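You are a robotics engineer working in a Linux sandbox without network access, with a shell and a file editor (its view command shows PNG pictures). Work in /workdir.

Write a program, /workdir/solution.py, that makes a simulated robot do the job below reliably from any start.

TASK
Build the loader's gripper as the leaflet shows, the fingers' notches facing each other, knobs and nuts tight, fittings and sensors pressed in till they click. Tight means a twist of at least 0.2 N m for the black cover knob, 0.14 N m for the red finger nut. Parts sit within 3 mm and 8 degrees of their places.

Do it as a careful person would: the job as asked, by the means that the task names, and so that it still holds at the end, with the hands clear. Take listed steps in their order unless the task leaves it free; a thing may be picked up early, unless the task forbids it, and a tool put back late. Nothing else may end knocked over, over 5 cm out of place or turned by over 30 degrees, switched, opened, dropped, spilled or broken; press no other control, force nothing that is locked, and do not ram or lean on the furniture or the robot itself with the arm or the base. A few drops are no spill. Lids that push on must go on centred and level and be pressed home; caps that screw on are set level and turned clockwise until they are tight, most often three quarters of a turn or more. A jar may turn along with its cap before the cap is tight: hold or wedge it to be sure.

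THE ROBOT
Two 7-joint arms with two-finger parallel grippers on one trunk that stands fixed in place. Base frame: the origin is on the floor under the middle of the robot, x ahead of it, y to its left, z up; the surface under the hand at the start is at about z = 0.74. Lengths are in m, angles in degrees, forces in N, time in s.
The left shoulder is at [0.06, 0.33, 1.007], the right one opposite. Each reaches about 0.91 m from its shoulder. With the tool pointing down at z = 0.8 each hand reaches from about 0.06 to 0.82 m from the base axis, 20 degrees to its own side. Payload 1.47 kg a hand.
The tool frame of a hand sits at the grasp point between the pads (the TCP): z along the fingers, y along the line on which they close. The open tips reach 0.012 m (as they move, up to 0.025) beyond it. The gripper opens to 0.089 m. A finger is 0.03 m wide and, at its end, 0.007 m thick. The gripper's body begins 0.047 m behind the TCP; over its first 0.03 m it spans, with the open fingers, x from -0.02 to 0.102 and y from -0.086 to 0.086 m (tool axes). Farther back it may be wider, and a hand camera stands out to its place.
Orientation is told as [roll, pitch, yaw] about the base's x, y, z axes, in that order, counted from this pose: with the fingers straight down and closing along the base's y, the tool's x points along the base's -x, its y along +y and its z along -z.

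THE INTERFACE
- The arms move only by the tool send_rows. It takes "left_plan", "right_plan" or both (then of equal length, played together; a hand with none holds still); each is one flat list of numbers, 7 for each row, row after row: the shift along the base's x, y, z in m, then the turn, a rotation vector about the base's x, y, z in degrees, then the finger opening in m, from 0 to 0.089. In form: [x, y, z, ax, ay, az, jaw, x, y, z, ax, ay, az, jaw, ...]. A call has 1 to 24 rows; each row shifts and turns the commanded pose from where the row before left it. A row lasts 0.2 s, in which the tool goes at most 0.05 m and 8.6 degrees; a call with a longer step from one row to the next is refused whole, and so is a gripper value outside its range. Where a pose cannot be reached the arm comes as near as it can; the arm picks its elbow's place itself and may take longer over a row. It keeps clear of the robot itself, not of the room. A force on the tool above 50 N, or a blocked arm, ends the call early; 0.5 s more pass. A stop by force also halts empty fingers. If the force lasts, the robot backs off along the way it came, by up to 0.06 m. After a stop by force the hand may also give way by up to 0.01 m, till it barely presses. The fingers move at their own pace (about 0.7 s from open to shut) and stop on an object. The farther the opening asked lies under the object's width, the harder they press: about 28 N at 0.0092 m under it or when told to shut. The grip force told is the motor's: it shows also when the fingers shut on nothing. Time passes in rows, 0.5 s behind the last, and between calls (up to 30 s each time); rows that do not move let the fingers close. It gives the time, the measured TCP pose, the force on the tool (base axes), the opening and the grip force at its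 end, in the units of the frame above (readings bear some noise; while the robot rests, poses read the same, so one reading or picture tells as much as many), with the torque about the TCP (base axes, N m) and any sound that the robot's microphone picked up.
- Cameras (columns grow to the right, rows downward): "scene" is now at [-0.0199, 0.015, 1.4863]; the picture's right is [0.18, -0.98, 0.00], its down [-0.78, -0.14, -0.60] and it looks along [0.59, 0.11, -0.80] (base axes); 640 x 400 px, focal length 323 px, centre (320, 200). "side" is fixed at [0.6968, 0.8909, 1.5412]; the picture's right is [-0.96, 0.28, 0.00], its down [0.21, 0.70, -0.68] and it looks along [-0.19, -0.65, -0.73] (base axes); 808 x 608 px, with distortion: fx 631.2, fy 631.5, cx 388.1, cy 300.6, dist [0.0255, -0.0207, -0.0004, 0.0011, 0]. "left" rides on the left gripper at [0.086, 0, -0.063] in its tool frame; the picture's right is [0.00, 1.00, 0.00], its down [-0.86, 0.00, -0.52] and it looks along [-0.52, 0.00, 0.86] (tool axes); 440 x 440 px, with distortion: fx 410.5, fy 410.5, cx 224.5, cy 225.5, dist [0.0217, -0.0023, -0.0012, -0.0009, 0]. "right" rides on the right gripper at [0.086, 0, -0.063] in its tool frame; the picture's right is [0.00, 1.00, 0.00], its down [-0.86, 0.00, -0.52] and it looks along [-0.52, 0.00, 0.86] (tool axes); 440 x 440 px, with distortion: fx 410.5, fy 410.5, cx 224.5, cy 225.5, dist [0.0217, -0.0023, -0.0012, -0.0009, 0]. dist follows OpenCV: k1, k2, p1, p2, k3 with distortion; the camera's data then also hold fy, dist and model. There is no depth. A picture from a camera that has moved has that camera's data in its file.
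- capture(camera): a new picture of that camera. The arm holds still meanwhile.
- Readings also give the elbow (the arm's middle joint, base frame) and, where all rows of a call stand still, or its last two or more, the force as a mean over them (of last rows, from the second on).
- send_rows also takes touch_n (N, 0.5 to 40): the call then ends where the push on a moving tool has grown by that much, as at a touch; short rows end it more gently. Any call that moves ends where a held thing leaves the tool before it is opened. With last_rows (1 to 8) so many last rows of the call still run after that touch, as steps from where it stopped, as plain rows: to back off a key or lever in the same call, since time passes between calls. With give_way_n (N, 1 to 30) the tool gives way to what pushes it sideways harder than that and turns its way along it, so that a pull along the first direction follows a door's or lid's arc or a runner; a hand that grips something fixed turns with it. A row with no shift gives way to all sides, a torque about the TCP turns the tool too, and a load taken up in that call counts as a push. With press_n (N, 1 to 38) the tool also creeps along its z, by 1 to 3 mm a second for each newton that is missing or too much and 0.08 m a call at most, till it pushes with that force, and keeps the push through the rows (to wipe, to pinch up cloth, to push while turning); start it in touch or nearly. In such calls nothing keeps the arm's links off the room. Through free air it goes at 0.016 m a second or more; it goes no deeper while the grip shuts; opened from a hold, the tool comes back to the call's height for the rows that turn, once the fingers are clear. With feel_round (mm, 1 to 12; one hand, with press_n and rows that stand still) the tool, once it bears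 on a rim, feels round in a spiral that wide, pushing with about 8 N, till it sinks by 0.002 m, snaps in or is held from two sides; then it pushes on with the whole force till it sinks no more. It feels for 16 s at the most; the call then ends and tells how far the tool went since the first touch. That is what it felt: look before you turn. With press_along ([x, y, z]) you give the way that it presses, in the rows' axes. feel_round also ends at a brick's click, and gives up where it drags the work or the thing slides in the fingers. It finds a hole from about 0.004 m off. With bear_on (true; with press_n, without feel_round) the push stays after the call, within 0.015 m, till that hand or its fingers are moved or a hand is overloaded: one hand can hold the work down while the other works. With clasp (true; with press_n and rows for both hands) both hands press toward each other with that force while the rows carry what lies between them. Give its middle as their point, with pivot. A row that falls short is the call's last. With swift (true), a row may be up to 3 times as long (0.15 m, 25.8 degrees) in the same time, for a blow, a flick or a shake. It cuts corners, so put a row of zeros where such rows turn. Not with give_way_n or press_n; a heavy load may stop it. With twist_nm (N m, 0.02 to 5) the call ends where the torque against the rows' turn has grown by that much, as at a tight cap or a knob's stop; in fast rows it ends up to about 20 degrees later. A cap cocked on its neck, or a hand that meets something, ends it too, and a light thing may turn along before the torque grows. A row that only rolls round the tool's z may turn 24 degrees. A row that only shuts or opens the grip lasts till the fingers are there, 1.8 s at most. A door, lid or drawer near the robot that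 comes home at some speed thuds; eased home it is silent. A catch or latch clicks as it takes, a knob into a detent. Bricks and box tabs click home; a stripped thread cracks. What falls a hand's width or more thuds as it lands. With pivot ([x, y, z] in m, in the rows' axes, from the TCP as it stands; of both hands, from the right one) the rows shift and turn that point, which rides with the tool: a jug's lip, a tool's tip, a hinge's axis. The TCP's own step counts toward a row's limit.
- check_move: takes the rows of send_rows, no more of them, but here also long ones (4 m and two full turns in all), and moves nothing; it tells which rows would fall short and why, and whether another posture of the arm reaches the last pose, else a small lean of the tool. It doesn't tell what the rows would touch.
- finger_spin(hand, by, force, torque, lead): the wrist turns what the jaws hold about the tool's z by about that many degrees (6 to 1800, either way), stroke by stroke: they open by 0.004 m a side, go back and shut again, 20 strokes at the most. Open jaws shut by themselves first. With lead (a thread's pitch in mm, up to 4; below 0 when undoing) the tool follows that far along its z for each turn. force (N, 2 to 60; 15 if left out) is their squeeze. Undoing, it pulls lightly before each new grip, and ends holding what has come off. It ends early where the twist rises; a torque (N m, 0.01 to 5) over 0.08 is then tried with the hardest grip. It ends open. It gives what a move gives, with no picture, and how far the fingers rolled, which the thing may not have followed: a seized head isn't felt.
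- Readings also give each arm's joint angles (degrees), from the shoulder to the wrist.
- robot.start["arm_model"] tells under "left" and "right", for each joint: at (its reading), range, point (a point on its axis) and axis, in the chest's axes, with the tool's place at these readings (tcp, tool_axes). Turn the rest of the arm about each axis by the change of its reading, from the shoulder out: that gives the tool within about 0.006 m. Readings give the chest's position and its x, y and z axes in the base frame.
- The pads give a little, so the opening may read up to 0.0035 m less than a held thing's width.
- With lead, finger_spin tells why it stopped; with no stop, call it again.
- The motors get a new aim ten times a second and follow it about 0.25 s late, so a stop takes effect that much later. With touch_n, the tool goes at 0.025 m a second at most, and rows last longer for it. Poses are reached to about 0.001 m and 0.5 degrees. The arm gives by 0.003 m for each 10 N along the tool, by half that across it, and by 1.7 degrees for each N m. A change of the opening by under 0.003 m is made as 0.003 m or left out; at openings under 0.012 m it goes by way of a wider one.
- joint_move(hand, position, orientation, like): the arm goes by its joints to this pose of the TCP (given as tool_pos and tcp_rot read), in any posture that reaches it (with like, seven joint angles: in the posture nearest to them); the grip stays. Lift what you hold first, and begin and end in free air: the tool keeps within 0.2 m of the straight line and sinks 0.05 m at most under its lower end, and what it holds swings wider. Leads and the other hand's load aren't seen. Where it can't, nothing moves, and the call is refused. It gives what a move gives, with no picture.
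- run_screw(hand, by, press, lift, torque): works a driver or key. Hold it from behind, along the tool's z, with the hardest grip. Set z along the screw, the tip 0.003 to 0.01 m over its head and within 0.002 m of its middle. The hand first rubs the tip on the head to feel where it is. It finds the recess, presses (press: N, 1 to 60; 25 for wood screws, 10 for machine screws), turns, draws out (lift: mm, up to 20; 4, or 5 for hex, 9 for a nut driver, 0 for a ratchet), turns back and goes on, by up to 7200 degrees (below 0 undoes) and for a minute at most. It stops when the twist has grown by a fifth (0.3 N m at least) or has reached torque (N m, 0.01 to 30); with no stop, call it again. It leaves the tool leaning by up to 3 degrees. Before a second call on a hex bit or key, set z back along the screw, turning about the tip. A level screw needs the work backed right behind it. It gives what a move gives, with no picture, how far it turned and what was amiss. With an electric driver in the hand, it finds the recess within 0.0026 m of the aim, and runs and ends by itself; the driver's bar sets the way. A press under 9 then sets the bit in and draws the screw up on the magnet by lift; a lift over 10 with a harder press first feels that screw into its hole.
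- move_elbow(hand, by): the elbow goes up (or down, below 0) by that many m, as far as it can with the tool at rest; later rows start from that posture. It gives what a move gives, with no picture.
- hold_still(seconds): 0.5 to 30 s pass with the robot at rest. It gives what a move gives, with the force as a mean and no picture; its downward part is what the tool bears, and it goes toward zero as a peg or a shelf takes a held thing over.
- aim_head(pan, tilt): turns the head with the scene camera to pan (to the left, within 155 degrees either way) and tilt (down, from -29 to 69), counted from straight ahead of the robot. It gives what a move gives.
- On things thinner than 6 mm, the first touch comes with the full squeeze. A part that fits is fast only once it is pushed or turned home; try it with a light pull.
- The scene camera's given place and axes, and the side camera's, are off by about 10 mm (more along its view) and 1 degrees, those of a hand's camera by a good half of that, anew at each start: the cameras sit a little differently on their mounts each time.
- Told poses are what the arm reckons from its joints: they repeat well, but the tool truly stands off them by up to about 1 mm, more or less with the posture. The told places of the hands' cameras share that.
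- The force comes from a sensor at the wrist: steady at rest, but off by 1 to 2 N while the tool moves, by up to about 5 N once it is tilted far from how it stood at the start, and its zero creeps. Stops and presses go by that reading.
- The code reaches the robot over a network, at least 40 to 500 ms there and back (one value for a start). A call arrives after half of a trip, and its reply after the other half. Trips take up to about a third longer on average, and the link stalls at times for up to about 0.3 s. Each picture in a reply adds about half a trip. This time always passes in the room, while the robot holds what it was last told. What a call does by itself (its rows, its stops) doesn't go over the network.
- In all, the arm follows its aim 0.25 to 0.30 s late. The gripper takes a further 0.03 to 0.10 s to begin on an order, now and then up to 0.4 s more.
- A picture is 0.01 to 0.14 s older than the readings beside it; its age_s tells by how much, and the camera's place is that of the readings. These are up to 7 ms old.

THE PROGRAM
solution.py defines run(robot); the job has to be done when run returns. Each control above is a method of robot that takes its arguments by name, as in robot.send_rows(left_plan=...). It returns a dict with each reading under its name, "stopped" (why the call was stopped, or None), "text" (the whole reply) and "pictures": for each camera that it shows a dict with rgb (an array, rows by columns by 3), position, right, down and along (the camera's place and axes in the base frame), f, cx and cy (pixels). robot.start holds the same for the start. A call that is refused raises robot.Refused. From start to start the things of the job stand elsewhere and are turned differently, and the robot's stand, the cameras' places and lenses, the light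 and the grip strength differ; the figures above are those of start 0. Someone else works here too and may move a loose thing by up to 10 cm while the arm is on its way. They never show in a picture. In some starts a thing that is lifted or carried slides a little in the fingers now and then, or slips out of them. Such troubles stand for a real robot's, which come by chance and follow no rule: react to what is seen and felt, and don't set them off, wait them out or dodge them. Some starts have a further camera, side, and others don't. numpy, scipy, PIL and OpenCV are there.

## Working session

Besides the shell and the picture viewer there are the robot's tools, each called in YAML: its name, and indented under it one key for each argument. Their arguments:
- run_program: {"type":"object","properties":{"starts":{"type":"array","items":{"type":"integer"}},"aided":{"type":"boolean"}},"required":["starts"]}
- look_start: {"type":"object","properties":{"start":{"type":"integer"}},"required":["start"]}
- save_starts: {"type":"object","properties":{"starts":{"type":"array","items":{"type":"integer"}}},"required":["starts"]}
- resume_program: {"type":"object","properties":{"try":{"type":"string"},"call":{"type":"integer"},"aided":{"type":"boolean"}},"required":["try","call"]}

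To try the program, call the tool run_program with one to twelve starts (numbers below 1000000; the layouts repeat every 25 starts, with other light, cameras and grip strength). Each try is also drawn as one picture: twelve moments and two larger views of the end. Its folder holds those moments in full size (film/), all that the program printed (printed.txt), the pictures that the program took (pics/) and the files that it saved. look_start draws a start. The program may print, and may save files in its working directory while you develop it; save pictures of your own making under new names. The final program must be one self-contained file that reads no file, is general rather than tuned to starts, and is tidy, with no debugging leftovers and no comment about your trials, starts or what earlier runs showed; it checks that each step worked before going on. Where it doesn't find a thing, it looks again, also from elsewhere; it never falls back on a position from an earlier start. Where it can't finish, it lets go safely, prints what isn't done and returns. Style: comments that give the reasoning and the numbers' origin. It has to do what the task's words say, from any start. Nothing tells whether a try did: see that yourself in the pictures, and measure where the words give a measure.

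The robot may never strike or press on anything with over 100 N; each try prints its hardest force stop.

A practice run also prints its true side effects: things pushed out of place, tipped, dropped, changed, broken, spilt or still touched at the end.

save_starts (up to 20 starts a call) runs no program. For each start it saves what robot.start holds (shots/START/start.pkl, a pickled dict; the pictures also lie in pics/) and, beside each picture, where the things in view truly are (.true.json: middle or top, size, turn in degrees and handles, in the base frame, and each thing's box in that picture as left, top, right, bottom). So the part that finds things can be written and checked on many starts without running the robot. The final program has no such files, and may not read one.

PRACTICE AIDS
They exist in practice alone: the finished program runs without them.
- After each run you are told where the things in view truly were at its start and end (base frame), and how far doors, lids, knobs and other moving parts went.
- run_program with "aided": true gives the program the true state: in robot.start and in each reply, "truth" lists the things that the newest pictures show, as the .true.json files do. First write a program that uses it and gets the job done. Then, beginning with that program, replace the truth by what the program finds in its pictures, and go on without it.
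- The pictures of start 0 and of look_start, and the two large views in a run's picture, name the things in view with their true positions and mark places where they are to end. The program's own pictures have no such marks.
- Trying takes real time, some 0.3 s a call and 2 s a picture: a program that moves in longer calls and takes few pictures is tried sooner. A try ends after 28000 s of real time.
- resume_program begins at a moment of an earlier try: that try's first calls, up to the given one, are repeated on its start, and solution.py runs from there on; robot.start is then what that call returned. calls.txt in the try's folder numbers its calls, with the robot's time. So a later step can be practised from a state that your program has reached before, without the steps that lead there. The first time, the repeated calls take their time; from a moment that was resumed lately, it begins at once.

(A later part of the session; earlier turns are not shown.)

```bash
cd /workdir && cat src/55_hunt.py src/60_arm.py
```

```text
# --------------------------------------------------------------------------
# Finding a part that has fallen: it may lie any way up, on the mat or on the assembly
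# --------------------------------------------------------------------------

def spread_directions(count):
    """Unit vectors spread evenly over the sphere, a golden angle apart."""
    z = (2 * np.arange(count) + 1) / count - 1
    return np.c_[polar(np.sqrt(1 - z * z), np.arange(count) * 137.5), z]


SIGHT_LINES = spread_directions(150)


@functools.cache
def aspects(kind):
    """For each line of sight: samples of the edges and faces that show, and how much of each there is."""
    shape, table = kind.tumbled_shape, []
    for line in SIGHT_LINES:
        eye = kind.middle + 0.25 * line
        points, tangents = shape.edges(eye)
        lengths = np.cumsum(np.linalg.norm(np.cross(tangents, line), axis=1) * ~shape.contains(rays_to(eye, points)).any(1))
        edges = np.searchsorted(lengths, (np.arange(72) + 0.5) / 72 * lengths[-1])
        nearest_first = np.argsort(-kind.skin @ line)
        across = np.round(kind.skin[nearest_first] @ np.linalg.svd([line])[2][1:].T / (2 * kind.grain))
        front = nearest_first[np.unique(across @ (1, 1000), return_index=True)[1]]
        faces = front[np.random.default_rng(0).permutation(len(front))[:48]]
        table.append((points[edges], tangents[edges], lengths[-1], kind.skin[faces], kind.colours[faces], len(front)))
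    points, tangents, lengths, faces, colours, areas = map(np.array, zip(*table))
    return points, tangents, lengths / lengths.mean(), faces, colours, areas / areas.mean()


class Evidence:
    """What a view shows of a kind's colours and of edges, apart from the known things."""

    def __init__(self, scene, kind, view):
        self.view, self.kind, masks = view, kind, view.masks
        # Distance in whole mm, with the colour in its last digits, so that one minimum finds both.
        nearest = np.full(view.blocked.shape, 1e6, np.float32)
        known_edges = np.zeros(view.contrast.shape, bool)
        for thing in scene.things:
            points = apply(thing.pose, thing.kind.skin)
            pixels = np.round(view.project(points)).astype(int)
            shown = view.shows(pixels, 0)
            coded = np.round(np.linalg.norm(points - view.eye, axis=1) / MM) * 100 + thing.kind.colours
            np.minimum.at(nearest, tuple(pixels[shown].T[::-1]), coded[shown].astype(np.float32))
            if shown.any():
                _, _, pixels, normals = visible_edges(view, thing.shape, thing.pose, scene.solids([thing]))
                for side in (-1, 0, 1):
                    known_edges[((facing(normals) + side) % 8, *np.round(pixels).astype(int).T[::-1])] = True
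        distance, known = np.divmod(cv2.erode(nearest, disc(2)).astype(int), 100)
        self.depth = np.where(view.blocked | scene.backdrop(view, known > 0), 0, distance * MM)
        self.depth[[0, -1]] = self.depth[:, [0, -1]] = 0  # points outside the picture count as hidden

        self.colours = np.zeros((len(COLOURS), *known.shape), np.float32)
        for index in np.unique(kind.colours):
            name = COLOURS[index]
            own = masks["grey" if name == "light" else name]  # metal is light only where it faces up
            expected = (known == index) | (known == COLOURS.index("grey")) & (name in ("light", "dark"))
            self.colours[index] = np.where(own, ~grown(expected, 2), np.where(masks["mat"], -1.0, -0.6))

        sharp = view.contrast.clip(0) * np.array([~grown(layer, 2) for layer in known_edges])
        self.edges = {spread: np.array([cv2.GaussianBlur(cv2.dilate(layer, disc(spread)), (0, 0), 0.3 + 0.7 * spread)
                                        for layer in sharp]) for spread in (0, 1, 3)}

    def lookup(self, points):
        """The points' pixels, their rows and columns, and which of the points nothing known hides."""
        pixels = self.view.project(points)
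        u, v = np.moveaxis(np.clip(np.round(pixels).astype(int), 0, np.array(self.depth.shape[::-1]) - 1), -1, 0)
        return pixels, v, u, np.linalg.norm(points - self.view.eye, axis=-1) < self.depth[v, u] + 5 * MM

    def promise(self, points):
        """Up to 1 where the kind's colour shows around a point, down to -1 over the bare mat."""
        size = self.kind.radius * self.view.focal[0] / np.linalg.norm(points.mean(0) - self.view.eye)
        _, v, u, shown = self.lookup(points)
        return cv2.GaussianBlur(self.colours[COLOURS.index(self.kind.main_colour)], (0, 0), 0.25 * size)[v, u] * shown

    def scores(self, poses, spread):
        """How well the view bears out the part at each pose, its edges to within `spread` pixels."""
        eyes = np.einsum("nji,nj->ni", poses[:, :3, :3], self.view.eye - poses[:, :3, 3]) - self.kind.middle
        which = (eyes @ SIGHT_LINES.T).argmax(1)
        points, tangents, lengths, faces, colours, areas = (column[which] for column in aspects(self.kind))
        pixels, v, u, shown = self.lookup(apply_each(poses, points))
        along = self.view.project(apply_each(poses, points + tangents * MM)) - pixels
        outline = ((self.edges[spread][facing(along[..., ::-1] * (1, -1)), v, u] - 0.2) * shown).mean(1)
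        _, v, u, shown = self.lookup(apply_each(poses, faces))
        return 2 * outline * lengths + 0.7 * (self.colours[colours, v, u] * shown).mean(1) * areas


class Hunt:
    """Scatters guesses of a lost part's pose and lets the best of them climb, in several views at once."""

    def __init__(self, scene, kind, views):
        self.kind, self.views, self.others = kind, views, scene.solids()
        self.heights = scene.heights().exact
        self.evidence = [Evidence(scene, kind, view) for view in views]
        self.random = np.random.default_rng(0)

    def scores(self, poses, spread):
        return np.concatenate([np.mean([evidence.scores(poses[first:first + 2000], spread) for evidence in self.evidence], 0)
                               for first in range(0, len(poses), 2000)])

    def placed(self, middles, axes):
        poses = np.tile(np.eye(4), (len(axes), 1, 1))
        poses[:, :3, :3], poses[:, :3, 3] = axes, middles - axes @ self.kind.middle
        return poses

    def guesses(self, last, reach, count=6000):
        """Poses that rest on the map: as the part was last known, in its usual rest, and any way up."""
        spots = last.middle + self.random.uniform(-reach, reach, (20 * count, 3))
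        spots[:, 2] = self.heights[cells_of(spots)] + 8 * MM
        odds = np.exp(4 * np.mean([evidence.promise(spots) for evidence in self.evidence], 0))
        spots = np.r_[last.middle + self.random.normal(0, 0.012, (count, 3)),
                      self.random.choice(spots, 3 * count, p=odds / odds.sum())]
        yaws = turn(np.outer(self.random.uniform(0, 360, count), UP))
        axes = np.r_[np.tile(last.pose[:3, :3], (2 * count, 1, 1)), yaws @ self.kind.rests[0].axes]
        axes = turn(self.random.normal(0, 1, (len(axes), 3)) * self.random.uniform(0, 25, (len(axes), 1))) @ axes
        poses = self.placed(spots, np.r_[axes, Rotation.from_quat(self.random.normal(0, 1, (count, 4))).as_matrix()])
        return raised(poses, -Heights.gaps(self.heights, poses, self.kind.skin[::len(self.kind.skin) // 150]))

    def climb(self, poses, step, spread, tries):
        """Moves each pose to the best of some tries that shift its rim by about `step`; gives the scores too."""
        noise = self.random.normal(0, 0.6, (len(poses), tries, 6)) * step
        noise[:, 0] = 0
        noise, poses = noise.reshape(-1, 6), np.repeat(poses, tries, 0)
        middles = apply_each(poses, self.kind.middle[None])[:, 0] + noise[:, :3]
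        poses = self.placed(middles, turn(np.degrees(1.5 * noise[:, 3:] / self.kind.radius)) @ poses[:, :3, :3])
        scores = self.scores(poses, spread).reshape(-1, tries)
        return poses[np.arange(len(scores)) * tries + scores.argmax(1)], scores.max(1)

    def polish(self, T):
        for reach in (4, 3, 2, 2, 1.5, 1.5):
            frame, rows = pose(apply(T, self.kind.middle)), []
            for view in self.views:
                _, points, pixels, normals = visible_edges(view, self.kind.tumbled_shape, T, self.others)
                rows.append((edge_slopes(view, apply(T, points), normals, frame), *find_edges(view, pixels, normals, reach)))
            step = robust_step(*map(np.concatenate, zip(*rows)), reach, np.zeros(6), np.array([2.0, 2, 2, 5, 5, 5]))
            T = nudged(frame, step) @ inverse(frame) @ T
        return T

    def select(self, poses, scores, count):
        """The best poses; half of them evenly from the six sides that may be up, lest one side crowds out the rest."""
        order = np.argsort(-scores)
        ups = poses[order, 2, :3]
        sides = np.c_[ups, -ups].argmax(1)
        chosen = np.arange(len(order)) < count // 2
        for side in range(6):
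            chosen[np.flatnonzero(sides == side)[:count // 12]] = True
        return poses[order[chosen]]

    def merit(self, T):
        """The share of the part's edges that the views bear out; a part that barely shows counts less."""
        supports, counts = np.transpose([support_of(view, self.kind.tumbled_shape, T, self.others) for view in self.views])
        return supports @ counts / (counts.sum() + 30)

    def find(self, last, reach):
        """The likeliest pose within `reach` of where the part was last known, as a Thing."""
        poses = self.guesses(last, reach)
        scores = self.scores(poses, 3)
        for count, step, spread in ((600, 6, 3), (360, 5, 3), (240, 4, 3), (144, 3, 3), (96, 2, 1), (48, 1.5, 1), (24, 1, 1)):
            poses = self.select(poses, scores, count)
            for _ in range(3):
                poses, scores = self.climb(poses, step * MM, spread, 10 + 600 // count)
        poses = np.array([self.polish(T) for T in self.select(poses, scores, 24)])
        merits = np.array([self.merit(T) for T in poses])
        best = np.argmax(merits + 0.2 * self.scores(poses, 0))
        return Thing(self.kind, poses[best], merits[best], tumbled=True)


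# --------------------------------------------------------------------------
# The arms
# --------------------------------------------------------------------------

class Kinematics:
    """The arm model of robot.start, to tell beforehand which poses an arm reaches."""

    def __init__(self, start, hand):
        model = start["arm_model"][hand]
        chest = pose(start["chest position"], np.array(start["chest axes"]).T)
        self.at = np.radians(model["at"])
        self.limits = np.radians(model["range"]).T
        self.points = apply(chest, model["point"])
        self.axes = unit(np.array(model["axis"]) @ chest[:3, :3].T)
        self.tool = chest @ pose(model["tcp"], np.array(model["tool_axes"]).T)
        self.shoulder = self.points[0]
        self.sense = np.sign(self.axes[0, 2])  # the left arm counts its rolling joints the other way

    def forward(self, joints):
        """Tool poses, joint axes and points on them, for rows of joint angles (radians)."""
        T = np.tile(np.eye(4), (len(joints), 1, 1))
        axes, points = [], []
        for axis, point, angle in zip(self.axes, self.points, (joints - self.at).T):
            axes.append(T[:, :3, :3] @ axis)
            points.append(T[:, :3, :3] @ point + T[:, :3, 3])
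            link = np.tile(np.eye(4), (len(joints), 1, 1))
            link[:, :3, :3] = Rotation.from_rotvec(np.outer(angle, axis)).as_matrix()
            link[:, :3, 3] = point - link[:, :3, :3] @ point
            T = T @ link
        return T @ self.tool, np.stack(axes, 1), np.stack(points, 1)

    def elbow_up(self, targets):
        """Rough postures (radians) for tool poses, with the arm in an upright plane."""
        reach = targets[:, :3, 3] - self.shoulder
        bearing = np.arctan2(reach[:, 1], reach[:, 0])
        heading = np.arctan2(-targets[:, 0, 1], targets[:, 1, 1])  # where the hand camera's side faces
        joints = np.tile([0.0, 0.4, 0.0, 1.8, 0.0, 0.6, 0.0], (len(targets), 1))
        joints[:, 0] = self.sense * bearing
        joints[:, 6] = -self.sense * wrap(heading + np.pi - bearing, 2 * np.pi)
        return joints

    def solve(self, targets, spare=7, near=None):
        """Postures (degrees) for tool poses, elbow up or `near` the given ones, and how far each falls short.

        Each joint keeps `spare` degrees more from its ends, so that corrections remain possible.
        """
        targets = np.array(targets)
        low, high = self.limits + np.radians(3 + spare) * np.array([[1], [-1]])
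        low[3] = np.radians(28 + spare)  # at 23 the elbow is straight
        joints = np.clip(self.elbow_up(targets) if near is None else np.radians(near), low, high)
        for step in range(45):
            tools, axes, points = self.forward(joints)
            twist = Rotation.from_matrix(targets[:, :3, :3] @ tools[:, :3, :3].transpose(0, 2, 1)).as_rotvec()
            miss = np.c_[targets[:, :3, 3] - tools[:, :3, 3], 0.25 * twist]
            J = np.concatenate([np.cross(axes, tools[:, None, :3, 3] - points), 0.25 * axes], 2)
            pull = -0.2 * (step < 32 and near is None) * joints * (0, 0, 1, 0, 0.5, 0, 0)
            free = np.ones_like(joints, bool)
            for _ in range(2):  # the second pass leaves out joints that run into their ends
                A = J * free[..., None]
                wish = pull * free
                lack = miss - (A * wish[..., None]).sum(1)
                gram = A.transpose(0, 2, 1) @ A + 2e-4 * np.eye(6)
                change = wish + (A @ np.linalg.solve(gram, lack[..., None]))[..., 0]
                free &= ~((joints <= low) & (change < 0) | (joints >= high) & (change > 0))
            change *= np.minimum(1, 0.35 / (np.abs(change).max(1, keepdims=True) + 1e-9))
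            joints = np.clip(joints + change, low, high)
        return np.degrees(joints), np.linalg.norm(miss, axis=1)

    def strain(self, targets, headroom=0.0, spare=7):
        """A cost for each tool pose: 0 in mid-range, growing toward the joints' ends, and
        infinite if the pose, or that `headroom` higher, is out of reach."""
        if not len(targets):
            return np.zeros(0)
        joints, short = self.solve(targets, spare)
        reached = short < MM
        if headroom and reached.any():
            reached[reached] = self.solve(raised(targets, headroom)[reached], spare)[1] < MM
        _, _, upper_roll, elbow, fore_roll, wrist, roll = joints.T
        excess = [(np.abs(roll) - 130) / 35, (50 - elbow) / 15, (np.abs(fore_roll) - 80) / 50,
                  (np.abs(upper_roll) - 30) / 30, (np.abs(wrist) - 100) / 30]
        return np.where(reached, np.maximum(excess, 0).sum(0) + np.abs(roll) / 600, np.inf)


ROW_SHIFT, ROW_TURN, ROW_ROLL, CALL_ROWS = 0.048, 8.4, 23.5, 24  # just under the limits of send_rows
WIDE_OPEN = 0.089


class Arm:
    def __init__(self, robot, hand):
        self.robot, self.hand = robot, hand
        self.side = 1 if hand == "left" else -1
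        self.kinematics = Kinematics(robot.start, hand)
        self.mount = np.eye(4)
        self.offset = np.zeros(3)  # of the tool's readings against the camera's told place, about 0.5 mm
        self.clicked = False
        self.read(robot.start)
        self.aim = self.tool  # the commanded pose, from which the next row counts
        self.jaw = min(self.width, WIDE_OPEN)
        self.load = None  # the Load that the hand holds

    def read(self, reply):
        roll, pitch, yaw = reply[f"{self.hand}_tcp_rot"]
        self.tool = pose(reply[f"{self.hand}_tool_pos"] + self.offset, tool_axes(yaw, pitch, roll))
        self.joints = np.array(reply[f"{self.hand}_joint angles"])
        self.force = np.array(reply[f"{self.hand}_contact_force"])
        self.moment = np.array(reply[f"{self.hand}_moment"])
        self.width = reply[f"{self.hand}_gripper_width"]
        self.reply = reply
        self.clicked |= any(line.startswith("heard") and ("snap" in line or "click" in line)
                            for line in reply["text"].splitlines())

    @property
    def gripping(self):
        """Whether something keeps the fingers wider than they are told."""
        return self.width > self.jaw + 2.5 * MM

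    def arrive(self, reply, aim):
        """Takes in the reply to a move toward `aim`; True if a stop ended it early."""
        self.read(reply)
        self.aim = aim  #DEV
        log_reply(self, *self.note)  #DEV
        self.aim = self.tool if reply["stopped"] else aim
        if self.load and not self.gripping:
            raise Trouble(f"the {self.load.kind.name} slipped out of the fingers")
        return bool(reply["stopped"])

    def play(self, poses, jaw=None, **options):
        """Sends one row for each pose; True if a stop ended them early."""
        self.jaw = self.jaw if jaw is None else float(np.clip(jaw, 0, WIDE_OPEN))
        for first in range(0, len(poses), CALL_ROWS):
            plan, last = [], self.aim
            for T in poses[first:first + CALL_ROWS]:
                plan += [*(T[:3, 3] - last[:3, 3]), *turn_vector(T[:3, :3] @ last[:3, :3].T), self.jaw]
                last = T
            self.note = (len(plan) // 7, options)  #DEV
            if self.arrive(self.robot.send_rows(**{f"{self.hand}_plan": [float(v) for v in plan]}, **options), last):
                return True
        return False

    def line(self, start, end, shift=ROW_SHIFT, angle=ROW_TURN):
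        """Poses in even steps along the straight way from start to end."""
        distance, rotation = apart(start, end)
        n = int(max(1, np.ceil(distance / shift), np.ceil(rotation / angle)))
        vector = turn_vector(end[:3, :3] @ start[:3, :3].T)
        return [pose(start[:3, 3] + (end[:3, 3] - start[:3, 3]) * k / n, turn(vector * k / n) @ start[:3, :3])
                for k in range(1, n + 1)]

    def move(self, target, shift=ROW_SHIFT, **options):
        return self.play(self.line(self.aim, target, shift), **options)

    def rise(self, height, **options):
        return self.move(shifted(self.aim, height * UP), 0.015, **options)

    def set_jaw(self, opening):
        self.play([self.aim], opening)

    def corrected(self, target):
        """Friction leaves the tool up to 1 mm off its aim; this is the aim that makes up for it."""
        return shifted(target, (self.aim - self.tool)[:3, 3] * (1, 1, 0))

    def expect(self, target):
        if self.reply["stopped"]:
            raise Trouble(f"the {self.hand} arm was stopped: {self.reply['stopped']}")
        if apart(self.tool, target)[0] > 6 * MM:
            raise Trouble(f"the {self.hand} arm fell short")

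    def follow(self, path, jaw=None, shift=ROW_SHIFT):
        """Follows a path through free air in as few rows as their limits allow."""
        fine, last = [], self.aim
        for T in path:
            fine += self.line(last, T, shift / 4, ROW_TURN / 4)
            last = T
        rows = [self.aim]
        for T, following in zip(fine, fine[1:]):
            distance, angle = apart(rows[-1], following)
            if distance > shift or angle > ROW_TURN:
                rows.append(T)
        self.play(rows[1:] + [last], jaw)
        self.expect(last)

    def move_by_joints(self, target, like):
        """False if the robot refuses the move."""
        angles = Rotation.from_matrix(target[:3, :3] @ DOWN_TOOL).as_euler("xyz", degrees=True)
        try:
            reply = self.robot.joint_move(hand=self.hand, position=(target[:3, 3] - self.offset).tolist(),
                                          orientation=angles.tolist(), like=like.tolist())
        except self.robot.Refused:  #FINAL
        except self.robot.Refused as e:  #DEV
            log("joint_move refused", self.hand, target[:3, 3], angles, like, e)  #DEV
            return False
        self.note = ("joints", like.round())  #DEV
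        self.arrive(reply, target)
        self.expect(target)
        return True

    def follow_postures(self, path, postures):
        """Follows a path by the joints, in legs that stay within 5 mm of it. In rows the arm picks
        its own posture, and may flip its wrist or its elbow on the way."""
        def probes(joints):
            return apply_each(self.kinematics.forward(np.radians(joints))[0], np.array([(0, 0, 0), CAMERA[:3, 3]]))

        wanted, start = probes(postures), 0
        while start < len(path) - 1:
            for end in range(len(path) - 1, start, -1):
                straight = probes(np.linspace(postures[start], postures[end], 4 * (end - start) + 1))
                misses = np.linalg.norm(wanted[start:end + 1, None] - straight, axis=3).max(2).min(1)
                if misses.max() < 5 * MM:
                    break
            if not self.move_by_joints(path[end], postures[end]):
                self.follow(path[start + 1:end + 1], shift=0.03)
            start = end

    def look(self):
        view = View(self.robot.capture(camera=self.hand)["pictures"][self.hand], self.mount, self.width)
        self.offset += 0.15 * (view.tool - self.tool)[:3, 3]
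        self.tool = view.tool  # this scatters less than the readings do
        log_view(self, view)  #DEV
        return view
```

```bash
cd /workdir && cat src/70_plan.py
```

```text
# --------------------------------------------------------------------------
# The leaflet's steps, and planning how to get a part from the mat to its place
# --------------------------------------------------------------------------

class Step:
    """One part to mount: its place `at` (x, y, z in mm, yaw) on its parent, the body by default.

    mouth: how far over its place the part meets what guides it (mm).
    top: how far over its place the highest thing under it reaches.
    drop: how far over its place the fingers may let go of it.
    lean: how far the hand may lean while it holds the part there.
    twist: the twist (N m) that the task calls tight, for what is screwed on.
    """

    def __init__(self, name, kind, at, mouth, top=0.0, drop=0.0, lean=31, parent=None, twist=None, clicks=False):
        self.name, self.kind, self.parent, self.lean = name, kind, parent, lean
        self.local = flat_pose(*np.array(at[:3]) * MM, at[3])
        self.mouth, self.top, self.drop = mouth * MM, max(top, mouth) * MM, drop * MM
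        self.twist, self.clicks = twist, clicks
        self.alike = np.eye(4)  # which of the poses that count as its place the part takes
        self.thing = None  # set once the part is in its place
        self.done = False

    def place(self, scene):
        return (self.parent.thing if self.parent else scene.body).pose @ self.local

    def seat(self, scene):
        return self.place(scene) @ self.alike

    def accepts(self, scene, T, higher=0.0):
        """Whether a part at pose T sits in the place, or up to so much higher; if so, notes which way round."""
        place, middle = self.place(scene), self.kind.middle
        alike = min(self.kind.alike, key=lambda alike: apart(place @ alike, T)[1])
        seat = place @ alike
        shift = apply(T, middle) - apply(seat, middle)
        # The task allows 3 mm and 8 degrees. Round parts have a pose that counts every 15 degrees.
        near = np.linalg.norm(shift[:2]) < 2.5 * MM and shift[2] < 2.5 * MM + higher
        if near and T[:3, 2] @ seat[:3, 2] > np.cos(np.radians(6)) and apart(seat, T)[1] < 10:
            self.alike = alike
            return True
        return False


def leaflet_steps():
    """The posts stand in the middle of the cover's slots, 53 mm out; the left rack's bar runs in front."""
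    sides = (("left", 1), ("right", -1))
    racks = [Step(f"{name} rack", RACK, (0, 53 * side, 36.2, 90 * side), 12, top=28) for name, side in sides]
    steps = [Step("pinion", PINION, (0, 0, 36.2, 0), 22), *racks,
             Step("cover", COVER, (0, 0, 48, 90), 16, top=43, drop=3.5)]
    steps += [Step(f"{name} knob", KNOB, (0, 98 * side, 54, 0), 9.2, lean=3, twist=0.2) for name, side in sides]
    for kind, height, options in ((RISER, 19.5, {}), (FINGER, 31.5, {}), (NUT, 45.5, {"lean": 3, "twist": 0.14})):
        mouth = 55 - height if kind is NUT else 44.5 - height  # the stud's top, or the post's
        steps += [Step(f"{name} {kind.name}", kind, (0, 0, height, 0), mouth, top=55 - height, parent=rack, **options)
                  for (name, _), rack in zip(sides, racks)]
    for kind, out in ((FITTING, 26), (SENSOR, 80)):
        steps += [Step(f"{name} {kind.name}", kind, (-50, out * side, 18, 0), 12, drop=5.5, lean=42, clicks=True)
                  for name, side in sides]
    return steps


class Grasp:
    """The tool's pose in the part's frame as it takes the part (`taking`) and then holds it (`local`).

    They differ where the fingers close askew and so turn the part square to themselves.
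    """

    def __init__(self, taking, local, opening, cost=0.0):
        self.taking, self.local, self.opening, self.cost = taking, local, opening, cost


class Plan:
    """An arm takes a thing with a grasp and brings it to `goal`: its place (`final`), or else a stop on the way."""

    def __init__(self, cost=np.inf, arm=None, grasp=None, goal=None):
        self.cost, self.arm, self.grasp, self.goal = cost, arm, grasp, goal
        self.final = False

    @property
    def shoves(self):
        """Whether the fingers stay shut and push the thing along."""
        return self.grasp.opening == 0


PITCHES = (0, 10, -10, 20, -20, 30, -30, 40, 50, 60)  # past 60 the gripper's body meets the table, past -30 its camera
RELEASE = 6 * MM  # how much the fingers open to let go
HEADROOM = 0.05  # the hand comes and goes by a pose about this much higher


def pad_pose(grip, middle, axes, aside, depth):
    """The tool pose that has a grip's middle between the pads, `aside` of their middle and `depth` from their tips."""
    return pose(middle - axes @ (aside, 0, tip_reach(grip.width) - depth), axes)


def grasps_of(scene, kind, T, heights, skews=(0,)):
    """The grasps for which there is room around a part that lies in its usual rest at pose T."""
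    grip, grasps = kind.grip, []
    middle = apply(T, grip.middle)
    floor = max(scene.level + 1.5 * MM, middle[2] - grip.depth)  # of the pads' lowest corner
    for skew in skews:
        tools = []
        for (x, y, z), flip, pitch in itertools.product(grip.lines @ T[:3, :3].T, (0, 180), PITCHES):
            if abs(z) < 0.2:
                lean = np.radians(abs(pitch))
                aside = min(10, 0.225 * abs(pitch)) * MM  # a leaning pad takes the part near its low corner
                depth = min(grip.depth, (middle[2] - floor - (15.5 * MM - aside) * np.sin(lean)) / np.cos(lean))
                axes = tool_axes(np.degrees(np.arctan2(-x, y)) + flip + skew, pitch)
                tools.append(pad_pose(grip, middle, axes, -np.sign(pitch) * aside, depth))
        tools = np.array(tools)
        squared = flat_pose(*middle, skew) @ pose(-middle) @ T
        span = round(grip.width + 0.031 * np.sin(np.radians(abs(skew))), 4)
        # Where it is cramped, the fingers open less or stay higher.
        choices = [(min(span + spare, WIDE_OPEN), rise) for rise in (0, 3 * MM, 6 * MM) for spare in (12 * MM, 6 * MM)
                   if not rise or floor + rise <= middle[2] - grip.least]
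        costs = np.full((len(choices), len(tools)), np.inf)
        for row, (opening, rise) in enumerate(choices):
            todo = costs.min(0) > 0.7 * row
            costs[row, todo] = 0.7 * row + heights.crowding(raised(tools[todo], rise), grip.width, opening)
        for tool, row, cost in zip(tools, costs.argmin(0), costs.min(0)):
            opening, rise = choices[row]
            if np.isfinite(cost):
                tool = raised(tool, rise)
                cost += scene.ill_fame(tool) + tilt_of(tool) / 15 + abs(skew) / 10
                grasps.append(Grasp(inverse(T) @ tool, inverse(squared) @ tool, opening, cost))
    return grasps


def best_move(arms, kind, T, grasps, goals, heights, lean, drop=0.0, onward=0.0):
    """The cheapest Plan from pose T to one of the goals, each of which has an `onward` cost."""
    best = Plan()
    if not grasps:
        return best
    takings = T @ np.array([grasp.taking for grasp in grasps])
    ends = np.array(goals)[None] @ np.array([grasp.local for grasp in grasps])[:, None]
    upright = tilt_of(ends) <= lean
    if not upright.any():
        return best
    # With round parts many pairs of grasp and goal end in the same tool pose.
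    _, first, again = np.unique(np.round(ends[upright].reshape(-1, 16) + 1e-5, 3), axis=0,
                                return_index=True, return_inverse=True)
    distinct = ends[upright][first]
    room = 0.5 * heights.crowding(raised(distinct, drop), kind.grip.width, kind.grip.width + RELEASE)
    for arm in arms:
        put = room + tilt_of(distinct) / 10
        # More to spare here, as the hand has to make up for a part that slides in the fingers.
        put[np.isfinite(put)] += arm.kinematics.strain(distinct[np.isfinite(put)], HEADROOM, spare=12)
        costs = np.full(upright.shape, np.inf)
        costs[upright] = put[again.ravel()]
        useful = np.isfinite(costs).any(1)
        costs[useful] += arm.kinematics.strain(takings[useful], HEADROOM)[:, None]
        costs += np.array([grasp.cost for grasp in grasps])[:, None] + onward
        i, j = np.unravel_index(costs.argmin(), costs.shape)
        if costs[i, j] < best.cost:
            best = Plan(costs[i, j], arm, grasps[i], goals[j])
    return best


HANDY = np.array([0.45, 0.0])  # around here both hands reach in any yaw


def free_spot(scene, heights, kind):
    spots = HANDY + np.array(list(itertools.product(np.arange(-0.09, 0.13, 0.01), np.arange(-0.25, 0.25, 0.01))))
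    room = np.minimum(heights.room(scene.level)[cells_of(spots)], kind.radius + 0.055)
    return spots[np.argmax(room - 0.1 * np.linalg.norm(spots - HANDY, axis=1))]


def plan_for(scene, arms, thing, step):
    """Straight to the place if one arm can do that; else to a spot from which one can."""
    kind, heights = thing.kind, scene.heights(without=thing)
    places = [step.place(scene) @ alike for alike in kind.alike]

    def direct(T):
        return best_move(arms, kind, T, grasps_of(scene, kind, T, heights), places, heights, step.lean, step.drop)

    plan = direct(thing.pose)
    if plan.arm:
        plan.final = True
        return plan
    spot, rest = free_spot(scene, heights, kind), kind.rests[-1]
    period = rest.period or 30
    stops, onward = [], []
    for yaw in np.arange(0, period, 30):
        T = kind.lying(rest, *spot, scene.level, yaw)
        if heights.gaps(heights.loose, [T], kind.skin[::7])[0] > -MM:
            cost = direct(T).cost
            for spin in np.arange(0, 360, period):
                stops.append(kind.lying(rest, *spot, scene.level, yaw + spin))
                onward.append(cost)
    for skews in ((0,), (-15, 15, -30, 30)) if stops else ():
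        grasps = grasps_of(scene, kind, thing.pose, heights, skews)
        plan = best_move(arms, kind, thing.pose, grasps, stops, heights, 62, 3 * MM, np.array(onward))
        if plan.arm:
            return plan
    return plan_shove(scene, arms, thing)


def tumbled_grasps(scene, thing, heights):
    """The grasps for which there is room around a part that lies any way up."""
    grip, T = thing.kind.grip, thing.pose
    lines, tools, costs = grip.lines @ T[:3, :3].T, [], []
    for x, y, z in np.r_[lines, -lines]:
        roll = np.degrees(np.arcsin(np.clip(z, -1, 1)))
        square_on = turn((0, 0, np.degrees(np.arctan2(-x, y)))) @ turn((roll, 0, 0))
        for pitch in PITCHES if abs(roll) < 42 else ():
            axes = square_on @ tool_axes(0, pitch)
            for along, aside, depth in itertools.product((0, -3, 2), (0, -7, 7), (5, 2)):  # mm
                tools.append(pad_pose(grip, apply(T, grip.middle + along * MM * UP), axes, aside * MM, depth * MM))
                costs.append(abs(roll) / 10 + abs(pitch) / 30 + abs(along) / 4 + abs(aside) / 14 + 1 - depth / 5)
    tools, costs, grasps = np.reshape(tools, (-1, 4, 4)), np.array(costs), []
    for spare, dearer in ((12 * MM, 0), (6 * MM, 1)):
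        crowding = heights.crowding(tools, grip.width, grip.width + spare)
        hand = np.concatenate(hand_points(grip.width + spare, grip.width + spare))[::2]
        fits = np.isfinite(crowding)
        for rise in (0, 0.007, 0.015, 0.03):  # nor may the hand meet the part itself on its way down
            fits[fits] = ~thing.kind.shape.contains(apply_each(inverse(T) @ raised(tools[fits], rise), hand)).any(1)
        grasps += [Grasp(inverse(T) @ tool, inverse(T) @ tool, grip.width + spare, cost + dearer + scene.ill_fame(tool))
                   for tool, cost in zip(tools[fits], (costs + crowding)[fits])]
        tools, costs = tools[~fits], costs[~fits]
    return grasps


def plan_righting(scene, arms, thing):
    """Lays a tumbled part on the open mat, turned toward its usual rest as far as the hand can pitch."""
    kind, heights = thing.kind, scene.heights(without=thing)
    grasps = tumbled_grasps(scene, thing, heights)
    if not grasps:
        return plan_shove(scene, arms, thing)
    holds = np.array([grasp.local for grasp in grasps])
    fingers, rest = hand_points(kind.grip.width, kind.grip.width + RELEASE)
    costs, lows = np.zeros((2, len(PITCHES), len(grasps)))
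    for row, pitch in enumerate(PITCHES):
        up = tool_axes(0, pitch)[2]
        ups = holds[:, :3, :3] @ up  # in the part's frame
        part_low = (kind.skin[::9] @ ups.T).min(0) - (holds[:, :3, 3] * ups).sum(1)
        lows[row] = np.minimum(part_low, min((fingers @ up).min() - 1 * MM, (rest @ up).min() - 5 * MM))
        # Tipped by under 25 degrees a part settles by itself; else it had best lie square, on its side.
        tipped = kind.tipped_by(ups)
        costs[row] = tipped / 12 + (tipped > 25) * (6 + np.abs(wrap(tipped, 90)) / 10) + (part_low - lows[row]) / (2 * MM)
    totals = costs.min(0) + [grasp.cost for grasp in grasps]
    totals = np.array([totals + arm.kinematics.strain(thing.pose @ holds, HEADROOM) for arm in arms])
    spot = free_spot(scene, heights, kind)
    for index in np.argsort(totals, axis=None)[:min(np.isfinite(totals).sum(), 30)]:
        arm, i = arms[index // len(grasps)], index % len(grasps)
        row, middle = costs[:, i].argmin(), apply(inverse(holds[i]), kind.middle)
        ends = np.array([pose((*(spot - (axes @ middle)[:2]), scene.level - lows[row, i]), axes)
                         for axes in (tool_axes(yaw, PITCHES[row]) for yaw in range(0, 360, 20))])
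        goals = ends @ inverse(holds[i])
        put = arm.kinematics.strain(ends, HEADROOM) + heights.crowding(ends, kind.grip.width, kind.grip.width + RELEASE)
        put[heights.gaps(heights.loose, goals, kind.skin[::7]) < -2 * MM] = np.inf
        if np.isfinite(put.min()):
            return Plan(totals.flat[index], arm, grasps[i], goals[put.argmin()])
    return plan_shove(scene, arms, thing)


def shoving_poses(thing, way):
    """Tool poses with the shut fingers 4 mm behind a part, to push it that way; and their costs."""
    skin, across = apply(thing.pose, thing.kind.skin), np.cross(UP, way)
    foot, top = skin[:, 2].min(), skin[:, 2].max()
    # A low push slides a part. A high one topples it, which suits one that stands on edge.
    levels = [foot + 2 * MM, foot + 0.55 * (top - foot), top - 4 * MM]
    tools, costs = [], []
    for yaw, pitch, (rank, level) in itertools.product((0, 90, 180, 270), (0, 20, 40), enumerate(levels)):
        axes = tool_axes(np.degrees(np.arctan2(way[1], way[0])) + yaw, pitch)
        fingers = hand_points(0.0, 0.0)[0] @ axes.T
        lift = level - fingers[:, 2].min()
        tips = fingers[fingers[:, 2] + lift < level + 4 * MM]
        met = skin[skin[:, 2] > level]
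        behind = (met @ way).min() - 4 * MM - (fingers[fingers[:, 2] + lift < top] @ way).max()
        for aside in (0, -8 * MM, 8 * MM):
            tools.append(pose(behind * way + ((met.mean(0) - tips.mean(0)) @ across + aside) * across + lift * UP, axes))
            costs.append(abs(rank - thing.tumbled) + pitch / 20 + abs(aside) / (8 * MM) + (yaw % 180 == 0) / 2)
    return np.array(tools), np.array(costs)


def plan_shove(scene, arms, thing):
    """Pushes a part that no grasp reaches toward open mat."""
    kind, heights = thing.kind, scene.heights(without=thing)
    room, half = heights.room(scene.level), np.ptp(kind.skin, axis=0) / 2
    # The part may graze what it lies against, so only its core has to pass.
    core = apply(thing.pose, kind.middle + (kind.skin[::5] - kind.middle) * (1 - 2.5 * MM / half)) + MM * UP
    pushes = []
    for way in np.c_[polar(1.0, yaw_of(scene.body.pose) + np.arange(0, 360, 15)), np.zeros(24)]:
        shifts = np.outer(np.arange(0.01, 0.22, 0.01), way)
        free = np.minimum.accumulate(heights.gaps(heights.exact, [pose(shift) for shift in shifts], core)) > 0
        for shift in shifts[free][3::3]:
            end = thing.middle + shift
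            worth = min(room[cells_of(end)], 0.08) - 0.3 * max(0.25, np.linalg.norm(end[:2] - HANDY))
            pushes.append((0.15 * np.linalg.norm(shift) - worth, way, shift))
    for _, way, shift in sorted(pushes, key=lambda push: push[0]):
        tools, costs = shoving_poses(thing, way)
        costs += [scene.ill_fame(tool) for tool in tools]
        for share in np.linspace(0, 1, int(np.linalg.norm(shift) / 0.012) + 1):
            left = np.isfinite(costs)
            costs[left] += 0.1 * heights.crowding(pose(share * shift) @ tools[left], 0.0, 0.0)
        tools, costs = tools[np.isfinite(costs)], costs[np.isfinite(costs)]
        costs = np.array([costs + arm.kinematics.strain(tools, HEADROOM) + arm.kinematics.strain(pose(shift) @ tools, HEADROOM)
                          for arm in arms])
        if np.isfinite(costs).any():
            which, i = np.unravel_index(costs.argmin(), costs.shape)
            taking = inverse(thing.pose) @ tools[i]
            return Plan(costs.min(), arms[which], Grasp(taking, taking, 0.0), shifted(thing.pose, shift))
    return Plan()
```

```bash
cd /workdir && sed -n 1,360p src/80_job.py
```

```text
# --------------------------------------------------------------------------
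# The job
# --------------------------------------------------------------------------

LOOKING_DOWN = 31  # the pitch at which a hand's camera looks straight down
THREAD_LEAD = {KNOB: 1.25 * MM, NUT: 1.0 * MM}  # M8 and M6
# Openings relative to a part's width: a grip of about 12 N, the full 28 N, and room to turn round it.
LIGHT, FIRM, CLEAR = 4 * MM, 12 * MM, 9 * MM


def eye_pose(target, distance, yaw, pitch=LOOKING_DOWN):
    """The tool pose whose camera looks at the target from that distance."""
    axes = tool_axes(yaw, pitch)
    return pose(np.array(target) - axes @ apply(CAMERA, (0, 0, distance)), axes)


class Load:
    """A part in the hand: its pose in the tool frame, the opening that holds it, and where it can be put back."""

    def __init__(self, kind, local, width, refuge):
        self.kind, self.local, self.width, self.refuge = kind, local, width, refuge
        self.bias = None


class Job:
    def __init__(self, robot):
        self.robot = robot
        self.arms = [Arm(robot, hand) for hand in HANDS]
        self.scene = None
        self.steps = leaflet_steps()
        self.surveys = 0

    @property
    def clicked(self):
        """Whether a click was heard since the last part came to its place."""
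        return any(arm.clicked for arm in self.arms)

    # ---- getting about

    def travel(self, arm, target, jaw=None):
        """Goes to the target by way of the postures between, as high as the map asks for."""
        joints, short = arm.kinematics.solve([target], spare=3)
        if short[0] > MM:
            raise Trouble("a pose is out of reach")
        distance, _ = apart(arm.aim, target)
        count = int(max(2, distance / 0.012, np.abs(joints[0] - arm.joints).max() / 4)) + 1
        postures = np.linspace(arm.joints, joints[0], count)
        path, shares = arm.kinematics.forward(np.radians(postures))[0], np.linspace(0, 1, count)
        for end, wanted, weights in ((0, arm.aim, 1 - shares), (-1, target, shares)):  # the model is a little off
            shift, twist = wanted[:3, 3] - path[end, :3, 3], turn_vector(wanted[:3, :3] @ path[end, :3, :3].T)
            path[:, :3, 3] += np.outer(weights, shift)
            path[:, :3, :3] = turn(np.outer(weights, twist)) @ path[:, :3, :3]
        if self.scene:
            path, postures = self.clear_path(arm, path, postures, jaw)
        if path[0, 2, 3] > arm.aim[2, 3] + 2 * MM:
            arm.move(path[0], 0.02)
        if jaw is not None and abs(jaw - arm.jaw) > 0.1 * MM:
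            arm.set_jaw(jaw)
        arm.follow_postures(path, postures)
        if path[-1, 2, 3] > target[2, 3] + 0.1 * MM:
            arm.follow([target], shift=0.015)

    def clear_path(self, arm, path, postures, jaw):
        """Lifts a path over what is in its way. Tall things stand at the back, where the arm
        cannot reach over them, so there the path draws back toward the robot instead."""
        heights = self.scene.heights()
        widths = sorted(round(w, 3) for w in (arm.jaw, arm.jaw if jaw is None else jaw))
        points = np.concatenate(hand_points(*([round(arm.width, 3)] * 2 if arm.load else widths)))[::2]
        if arm.load:
            points = np.r_[points, apply(arm.load.local, arm.load.kind.skin[::11])]
        best = (np.inf, None, None)
        for back, aside in [(0, 0), *itertools.product((0.05, 0.11, 0.2), (0, 0.5, -0.5))]:
            detour = path.copy()
            detour[:, :2, 3] += np.outer(np.clip(path[:, 0, 3] - 0.5, 0, back), (-1, aside))
            out, home = arm.line(path[0], detour[0], 0.012), arm.line(detour[-1], path[-1], 0.012)
            detour = np.array([path[0], *out, *detour[1:], *home])
            detour[:, 2, 3] = heights.safe_levels(detour, points)
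            near = np.pad(postures, ((len(out), len(home)), (0, 0)), "edge")
            joints, short = arm.kinematics.solve(detour, 0, near)
            # The model is good to 6 mm, so a path that falls short by that much is a last choice.
            cost = detour[:, 2, 3].max() - path[[0, -1], 2, 3].max() + back + 40 * short.max()
            if cost < best[0] and short.max() < 8 * MM and np.abs(np.diff(joints, axis=0)).max() < 30:
                best = (cost, detour, joints)
            if best[0] < 0.07:
                break
        if best[1] is None:
            raise Trouble("there is no clear way")
        return best[1:]

    @staticmethod
    def parking(arm):
        return eye_pose((0.42, 0.5 * arm.side, TABLE), 0.42, 180)

    def park(self, arm):
        if apart(arm.aim, self.parking(arm))[0] > 0.02:
            self.travel(arm, self.parking(arm), WIDE_OPEN)

    def make_way(self, arm):
        for other in self.arms:
            if other is not arm:
                self.park(other)

    # ---- looking

    def unfold(self, arm):
        """From the start posture, with the elbow out, to the one with the elbow up."""
        target = self.parking(arm)
        joints = arm.kinematics.solve([target])[0][0]
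        if not arm.move_by_joints(target, joints):
            arm.follow([pose(target[:3, 3], arm.aim[:3, :3])])
            if not arm.move_by_joints(target, joints):
                self.travel(arm, target)

    def sweep(self, arm, shift=(0, 0), yaw=180):
        """Six views of this arm's half of the mat; from 0.42 m up each covers 0.45 m square."""
        self.make_way(arm)
        views = []
        for x, y in ((0.42, 0.5), (0.75, 0.5), (0.75, 0.28), (0.75, 0.06), (0.42, 0.06), (0.42, 0.28)):
            target = eye_pose((x + shift[0], (y + shift[1]) * arm.side, TABLE), 0.42, yaw)
            if apart(arm.aim, target)[0] > 0.01:
                self.travel(arm, target, WIDE_OPEN)
            views.append(arm.look())
        return views

    def sight_body(self, arm, body):
        """Views of the body from several sides, which also calibrate this hand's camera."""
        self.make_way(arm)
        middle = apply(body, BODY.middle)
        sightings = []
        for distance, way in ((0.34, 0), (0.25, 1), (0.25, -1)):
            ways = np.array(list(itertools.product((65, 45, 25), (5, 15, 25, 35, 45))))
            options = [eye_pose(middle, distance, 180 + way * turned, pitch) for turned, pitch in ways]
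            costs = arm.kinematics.strain(options) + (ways @ (-1, 1) / 25 if way else np.abs(ways[:, 1] - 30) / 10)
            if not np.isfinite(costs.min()):
                continue
            self.travel(arm, options[costs.argmin()])
            view = arm.look()
            support, T = body_sighting(view, body)
            if support > 0.55:
                T = fit(view, BODY.shape, T, pose(middle), (10, 10, 10, 3, 3, 3), 2 * MM)
                sightings.append((arm.hand, view.told, inverse(view.pose) @ T))
            log("sighting", arm.hand, support)  #DEV
        if len(sightings) < 2:
            raise Trouble(f"the {arm.hand} camera does not make out the body")
        return sightings

    def survey(self):
        for arm in self.arms:
            self.unfold(arm)
        for shift in ((0, 0), (-0.06, -0.08)):
            views = {arm: self.sweep(arm, shift) for arm in self.arms}
            support, seen = max((find_body(view) for own in views.values() for view in own), key=lambda entry: entry[0])
            if support > 0.35:
                break
        else:
            raise Trouble("the gripper's body was not found")
        body = flat_pose(*seen[:2, 3], TABLE, yaw_of(seen))
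        sightings = [entry for arm in self.arms[::-1] for entry in self.sight_body(arm, body)]
        body, mounts = calibrate(sightings, body)
        self.scene = Scene(body)
        for arm in self.arms:
            arm.mount = mounts[arm.hand]
            for view in views[arm]:
                view.remount(arm.mount)
        self.take_stock([view for own in views.values() for view in own])

    def take_stock(self, views):
        self.scene.things = [thing for thing in self.scene.things if thing.fixed]
        for view in views:
            self.scene.notice(view, LOOSE_KINDS + WOODEN_KINDS, newer=False)
        for view in views:
            self.scene.carve(view)
        log("stock", *[f"\n  {t.kind.name} {t.merit:.2f} {(t.middle * 1000).round()} {yaw_of(t.pose):.0f}" for t in sorted(self.scene.things, key=lambda t: t.kind.name)])  #DEV

    def view_of(self, arms, target, least, pitches, near=None, unlike=()):
        """Looks at a target from at least that far, at the first pitch that suits, in a pose
        like `near` and from another side than the views `unlike`. Gives the arm and the view."""
        heights = self.scene.heights()
        options, costs = [], []
        for extra, rank, yaw in itertools.product((0, 0.05, 0.1, 0.18), range(len(pitches)), range(0, 360, 15)):
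            options.append(eye_pose(target, least + extra, yaw, pitches[rank]))
            costs.append(extra * 20 + rank + (0 if near is None else apart(options[-1], near)[1] / 120))
        options, points = np.array(options), np.concatenate(hand_points(WIDE_OPEN, WIDE_OPEN))[::2]
        costs = np.where(heights.gaps(heights.wide, options, points) > 0.012, costs, np.inf)
        sight_lines = -(options @ CAMERA)[:, :3, 2]
        rays = target + sight_lines[:, None] * np.arange(0.02, 0.12, 0.005)[:, None]
        costs += 0.5 * Stack(self.scene.solids()).contains(rays).sum(1)
        for view in unlike:
            costs += 10 * np.exp(-np.linalg.norm(sight_lines + view.pose[:3, 2], axis=1) / 0.4)
        costs = np.array([costs + arm.kinematics.strain(options) for arm in arms])
        if not np.isfinite(costs.min()):
            raise Trouble("there is no room to look from")
        which, option = np.unravel_index(costs.argmin(), costs.shape)
        arm = arms[which]
        self.make_way(arm)
        self.travel(arm, options[option], WIDE_OPEN)
        return arm, arm.look()

    def look_over(self, thing, plan, least, pitches):
        """Looks down on where a thing was seen and updates the scene; gives what is found of its kind."""
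        arms, near = ([plan.arm], thing.pose @ plan.grasp.taking) if plan.arm else (self.arms, None)
        _, view = self.view_of(arms, (*thing.middle[:2], self.scene.level), least, pitches, near)
        found = self.scene.notice(view)
        self.scene.carve(view)
        return [other for other in found if other.kind is thing.kind]

    def choose(self, step):
        """The known part that suits the step best: plainly seen, on the step's side, and free to take."""
        side = np.sign(step.place(self.scene)[1, 3] - self.scene.body.pose[1, 3])
        choices = []
        for thing in sorted(self.scene.loose(step.kind), key=lambda thing: -side * thing.middle[1] - 3 * min(thing.merit, 0.4)):
            plan = plan_for(self.scene, self.arms, thing, step)
            if plan.arm and not plan.shoves:
                return thing, plan
            choices.append((thing, plan))
        return min(choices, key=lambda choice: choice[1].arm is None)

    def restock(self, kind):
        """Surveys the mat anew for a part that is missing, from other places each time."""
        self.surveys += 1
        shift = ((0.05, -0.08), (-0.05, 0.06), (0, 0))[self.surveys % 3]
        views = [view for arm in self.arms for view in self.sweep(arm, shift)]
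        self.take_stock(views)
        if not self.scene.loose(kind):
            spots = [spot for view in views for spot in self.scene.strays(view, kind)
                     if 0.25 < spot[0] < self.scene.body.pose[0, 3] + 0.3 and abs(spot[1]) < 0.65]
            log("strays", np.array(spots))  #DEV
            if spots:  # it may be there, but not in its usual rest
                self.scene.lost = Thing(kind, pose(spots[self.surveys % len(spots)]))
            raise Trouble(f"no {kind.name} is to be seen lying on the mat")

    def locate(self, step):
        """A part for the step, freshly seen from near by, and the plan for it."""
        for _ in range(4):
            if not self.scene.loose(step.kind):
                self.restock(step.kind)
            thing, plan = self.choose(step)
            # From 0.4 m the view takes in the 10 cm by which someone may have moved the part.
            found = (self.look_over(thing, plan, 0.2 + step.kind.radius, (LOOKING_DOWN, 42))
                     or self.look_over(thing, plan, 0.4, (20, 42, LOOKING_DOWN)))
            if found:
                thing = min(found, key=lambda other: np.linalg.norm(other.middle - thing.middle))
                plan = plan_for(self.scene, self.arms, thing, step)
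                if not plan.arm:
                    self.scene.lost = thing
                    raise Trouble(f"no way was found to take the {step.kind.name}")
                return thing, plan
            if thing in self.scene.things:
                self.scene.things.remove(thing)
        raise Trouble(f"no {step.kind.name} was found where it had been seen")

    def hunt(self):
        """Looks for the lost part from three sides: from near by if its whereabouts are in the
        scene, else from far enough to take in where it may have bounced. True if it shows."""
        scene, lost = self.scene, self.scene.lost
        target, distance, reach = lost.middle, 0.18 + 0.8 * lost.kind.radius, 0.025
        if lost not in scene.things:
            target[2], distance, reach = scene.heights().exact[cells_of(target)], 0.33, 0.14
        arm, view = self.view_of(self.arms, target, distance, (LOOKING_DOWN, 42, 20))
        views = [view]
        for _ in range(2):
            views.append(self.view_of([arm], target, distance, (0, 60, 10, 20), unlike=views)[1])
        for view in views:
            view.pose = inverse(scene.reckoning_error(view, target)) @ view.pose
        scene.things = [thing for thing in scene.things if thing is not lost]
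        log_hunt(scene, views, lost, reach)  #DEV
        found = Hunt(scene, lost.kind, views).find(lost, reach)
        log("  HUNT", lost.kind.name, reach, "merit", found.merit, found.middle * 1000, "from", lost.middle * 1000, "tipped", found.kind.tipped_by(found.pose[2, :3]), [v.number for v in views], np.array([support_of(v, found.shape, found.pose, scene.solids())[0] for v in views]))  #DEV
        if found.merit < 0.15:
            return False
        scene.lost = found
        scene.things.append(found)
        return True

    @staticmethod
    def see_load(arm, view):
        """Measures how the part lies in the fingers; True if it has slid since the last look.

        Flat pads leave it three ways to slide: along their two sides, and by turning between
        them. One camera misjudges distance by a millimetre or two, but by the same in each
        look; so the first look, at which the part still lies where it was, notes that bias.
        """
        load, shape = arm.load, arm.load.kind.shape
        pads, known = arm.tool @ pose((0, 0, tip_reach(load.width) - 6 * MM)), arm.tool @ load.local
        sliding, slid = (4, 0.5, 4, 0.2, 4, 0.2), False
        if load.bias is None:
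            T = fit(view, shape, known, pads, (1, 1.5, 0.3, 0.2, 0.2, 0.4), 2.5 * MM)
            support = support_of(view, shape, T)[0]
            load.bias = inverse(fit(view, shape, T, pads, sliding, 2 * MM)) @ T
        else:
            T = fit(view, shape, known, pads, (0.2, 0.3, 0.2, 0.1, 0.1, 0.1), 1 * MM)
            support = support_of(view, shape, T)[0]
            starts = [(0, 0, z, 0, pitch, 0) for z in (0, 4) for pitch in (0, -8, 8)]
            starts += [(*(shift @ pads[:3, :3] / MM * (1, 0, 1)), 0, 0, 0) for shift in slides(view, shape, known, 0.01)]
            better, free = best_fit(view, shape, known, pads, sliding, 2 * MM, starts)
            change = inverse(pads) @ free @ load.bias @ inverse(known) @ pads  #DEV
            log("    free", load.kind.name, support, better, change[:3, 3] * 1000, turn_vector(change[:3, :3]), "SLID" * bool(better > support + 0.15))  #DEV
            # A slide of 1 mm takes about half of the edges off their places; chance gains far less.
            if better > support + 0.15:
                T, support, slid = free @ load.bias, better, True
        change = inverse(pads) @ T @ inverse(known) @ pads  #DEV
        log("    load", load.kind.name, support, change[:3, 3] * 1000, turn_vector(change[:3, :3]))  #DEV
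        log_fit(view, load.kind, T)  #DEV
        if support < 0.4:
            raise Trouble(f"it does not show how the {load.kind.name} lies in the fingers")
        load.local = inverse(arm.tool) @ T
        return slid

    def see_place(self, arm, view, step):
        """Gives the error of the arm's own reckoning, as the body shows it; updates the step's rack."""
        scene = self.scene
        held = [(arm.load.kind.shape, arm.tool @ arm.load.local)] if arm.load else []
        error = scene.reckoning_error(view, step.place(scene)[:3, 3], held)
        if step.parent:
            # A rack slides along its slot at a touch, and takes along what sits on its post.
            rack = step.parent.thing
            riders = [other.thing for other in self.steps if other.parent is step.parent and other.thing]
            stack = Stack([(thing.kind.shape, inverse(rack.pose) @ thing.pose) for thing in [rack] + riders])
            others, T = scene.solids([rack] + riders, error) + held, error @ rack.pose
            starts = [(x, 0, 0, 0, 0, 0) for x in (0, -2.5, 2.5)]
            support, T = best_fit(view, stack, T, T, (1.5, 0.7, 0, 0, 0, 0.5), 2 * MM, starts, others)
            move = inverse(error) @ T @ inverse(rack.pose)
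            for thing in [rack] + riders:
                thing.pose = move @ thing.pose
            T = fit(view, RACK.shape, T, T, (0.4, 0.4, 0, 0, 0, 0.2), 0.7 * MM, scene.solids([rack], error) + held)
            log("    rack", support, (inverse(error @ rack.pose) @ T)[:3, 3] * 1000, "at", (inverse(step.parent.place(scene)) @ inverse(error) @ T)[:3, 3] * 1000)  #DEV
            log_fit(view, RACK, T)  #DEV
            rack.pose = inverse(error) @ T
        return error

    # ---- handling

    def pick(self, thing, plan):
        arm, grasp, kind, width = plan.arm, plan.grasp, thing.kind, thing.kind.grip.width
        self.make_way(arm)
        tool = thing.pose @ grasp.taking
        tips = apply(tool, hand_points(width, width)[0])[:, 2].min()
        gap = max(0.03, apply(thing.pose, kind.skin)[:, 2].max() + 0.012 - tips)
        self.travel(arm, raised(tool, gap), grasp.opening)
        view = arm.look()  #DEV
        support, T = self.scene.refit(view, thing)  #DEV
        support, T = self.scene.refit(arm.look(), thing)  #FINAL
        log("    pregrasp", kind.name, support, (T - thing.pose)[:3, 3] * 1000, yaw_of(T) - yaw_of(thing.pose))  #DEV
        log_fit(view, kind, T)  #DEV
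        if support < (0.3 if thing.tumbled else 0.45) or apart(T, thing.pose)[0] > 5 * MM:
            raise Trouble(f"the {kind.name} is no longer where it was seen")
        thing.pose, tool = T, T @ grasp.taking
        arm.move(arm.corrected(raised(tool, gap - 0.018)), 0.01)
        self.reach_down(arm, tool)
        arm.set_jaw(width - FIRM)
        if not -5 * MM < arm.width - width < 2 * MM + 4 * MM * (not plan.final):
            self.scene.misses.append(tool)
            raise Trouble(f"the fingers missed the {kind.name}")
        self.scene.forget(thing)
        if kind is COVER and not thing.tumbled and thing.middle[2] > self.scene.level + 0.01:
            self.scene.things.append(Thing(TRESTLE, flat_pose(*thing.middle[:2], self.scene.level, yaw_of(T))))
        local = inverse(arm.tool) @ tool @ inverse(grasp.local)
        arm.load = Load(kind, local, arm.width, plan.goal if thing.tumbled else T)
```

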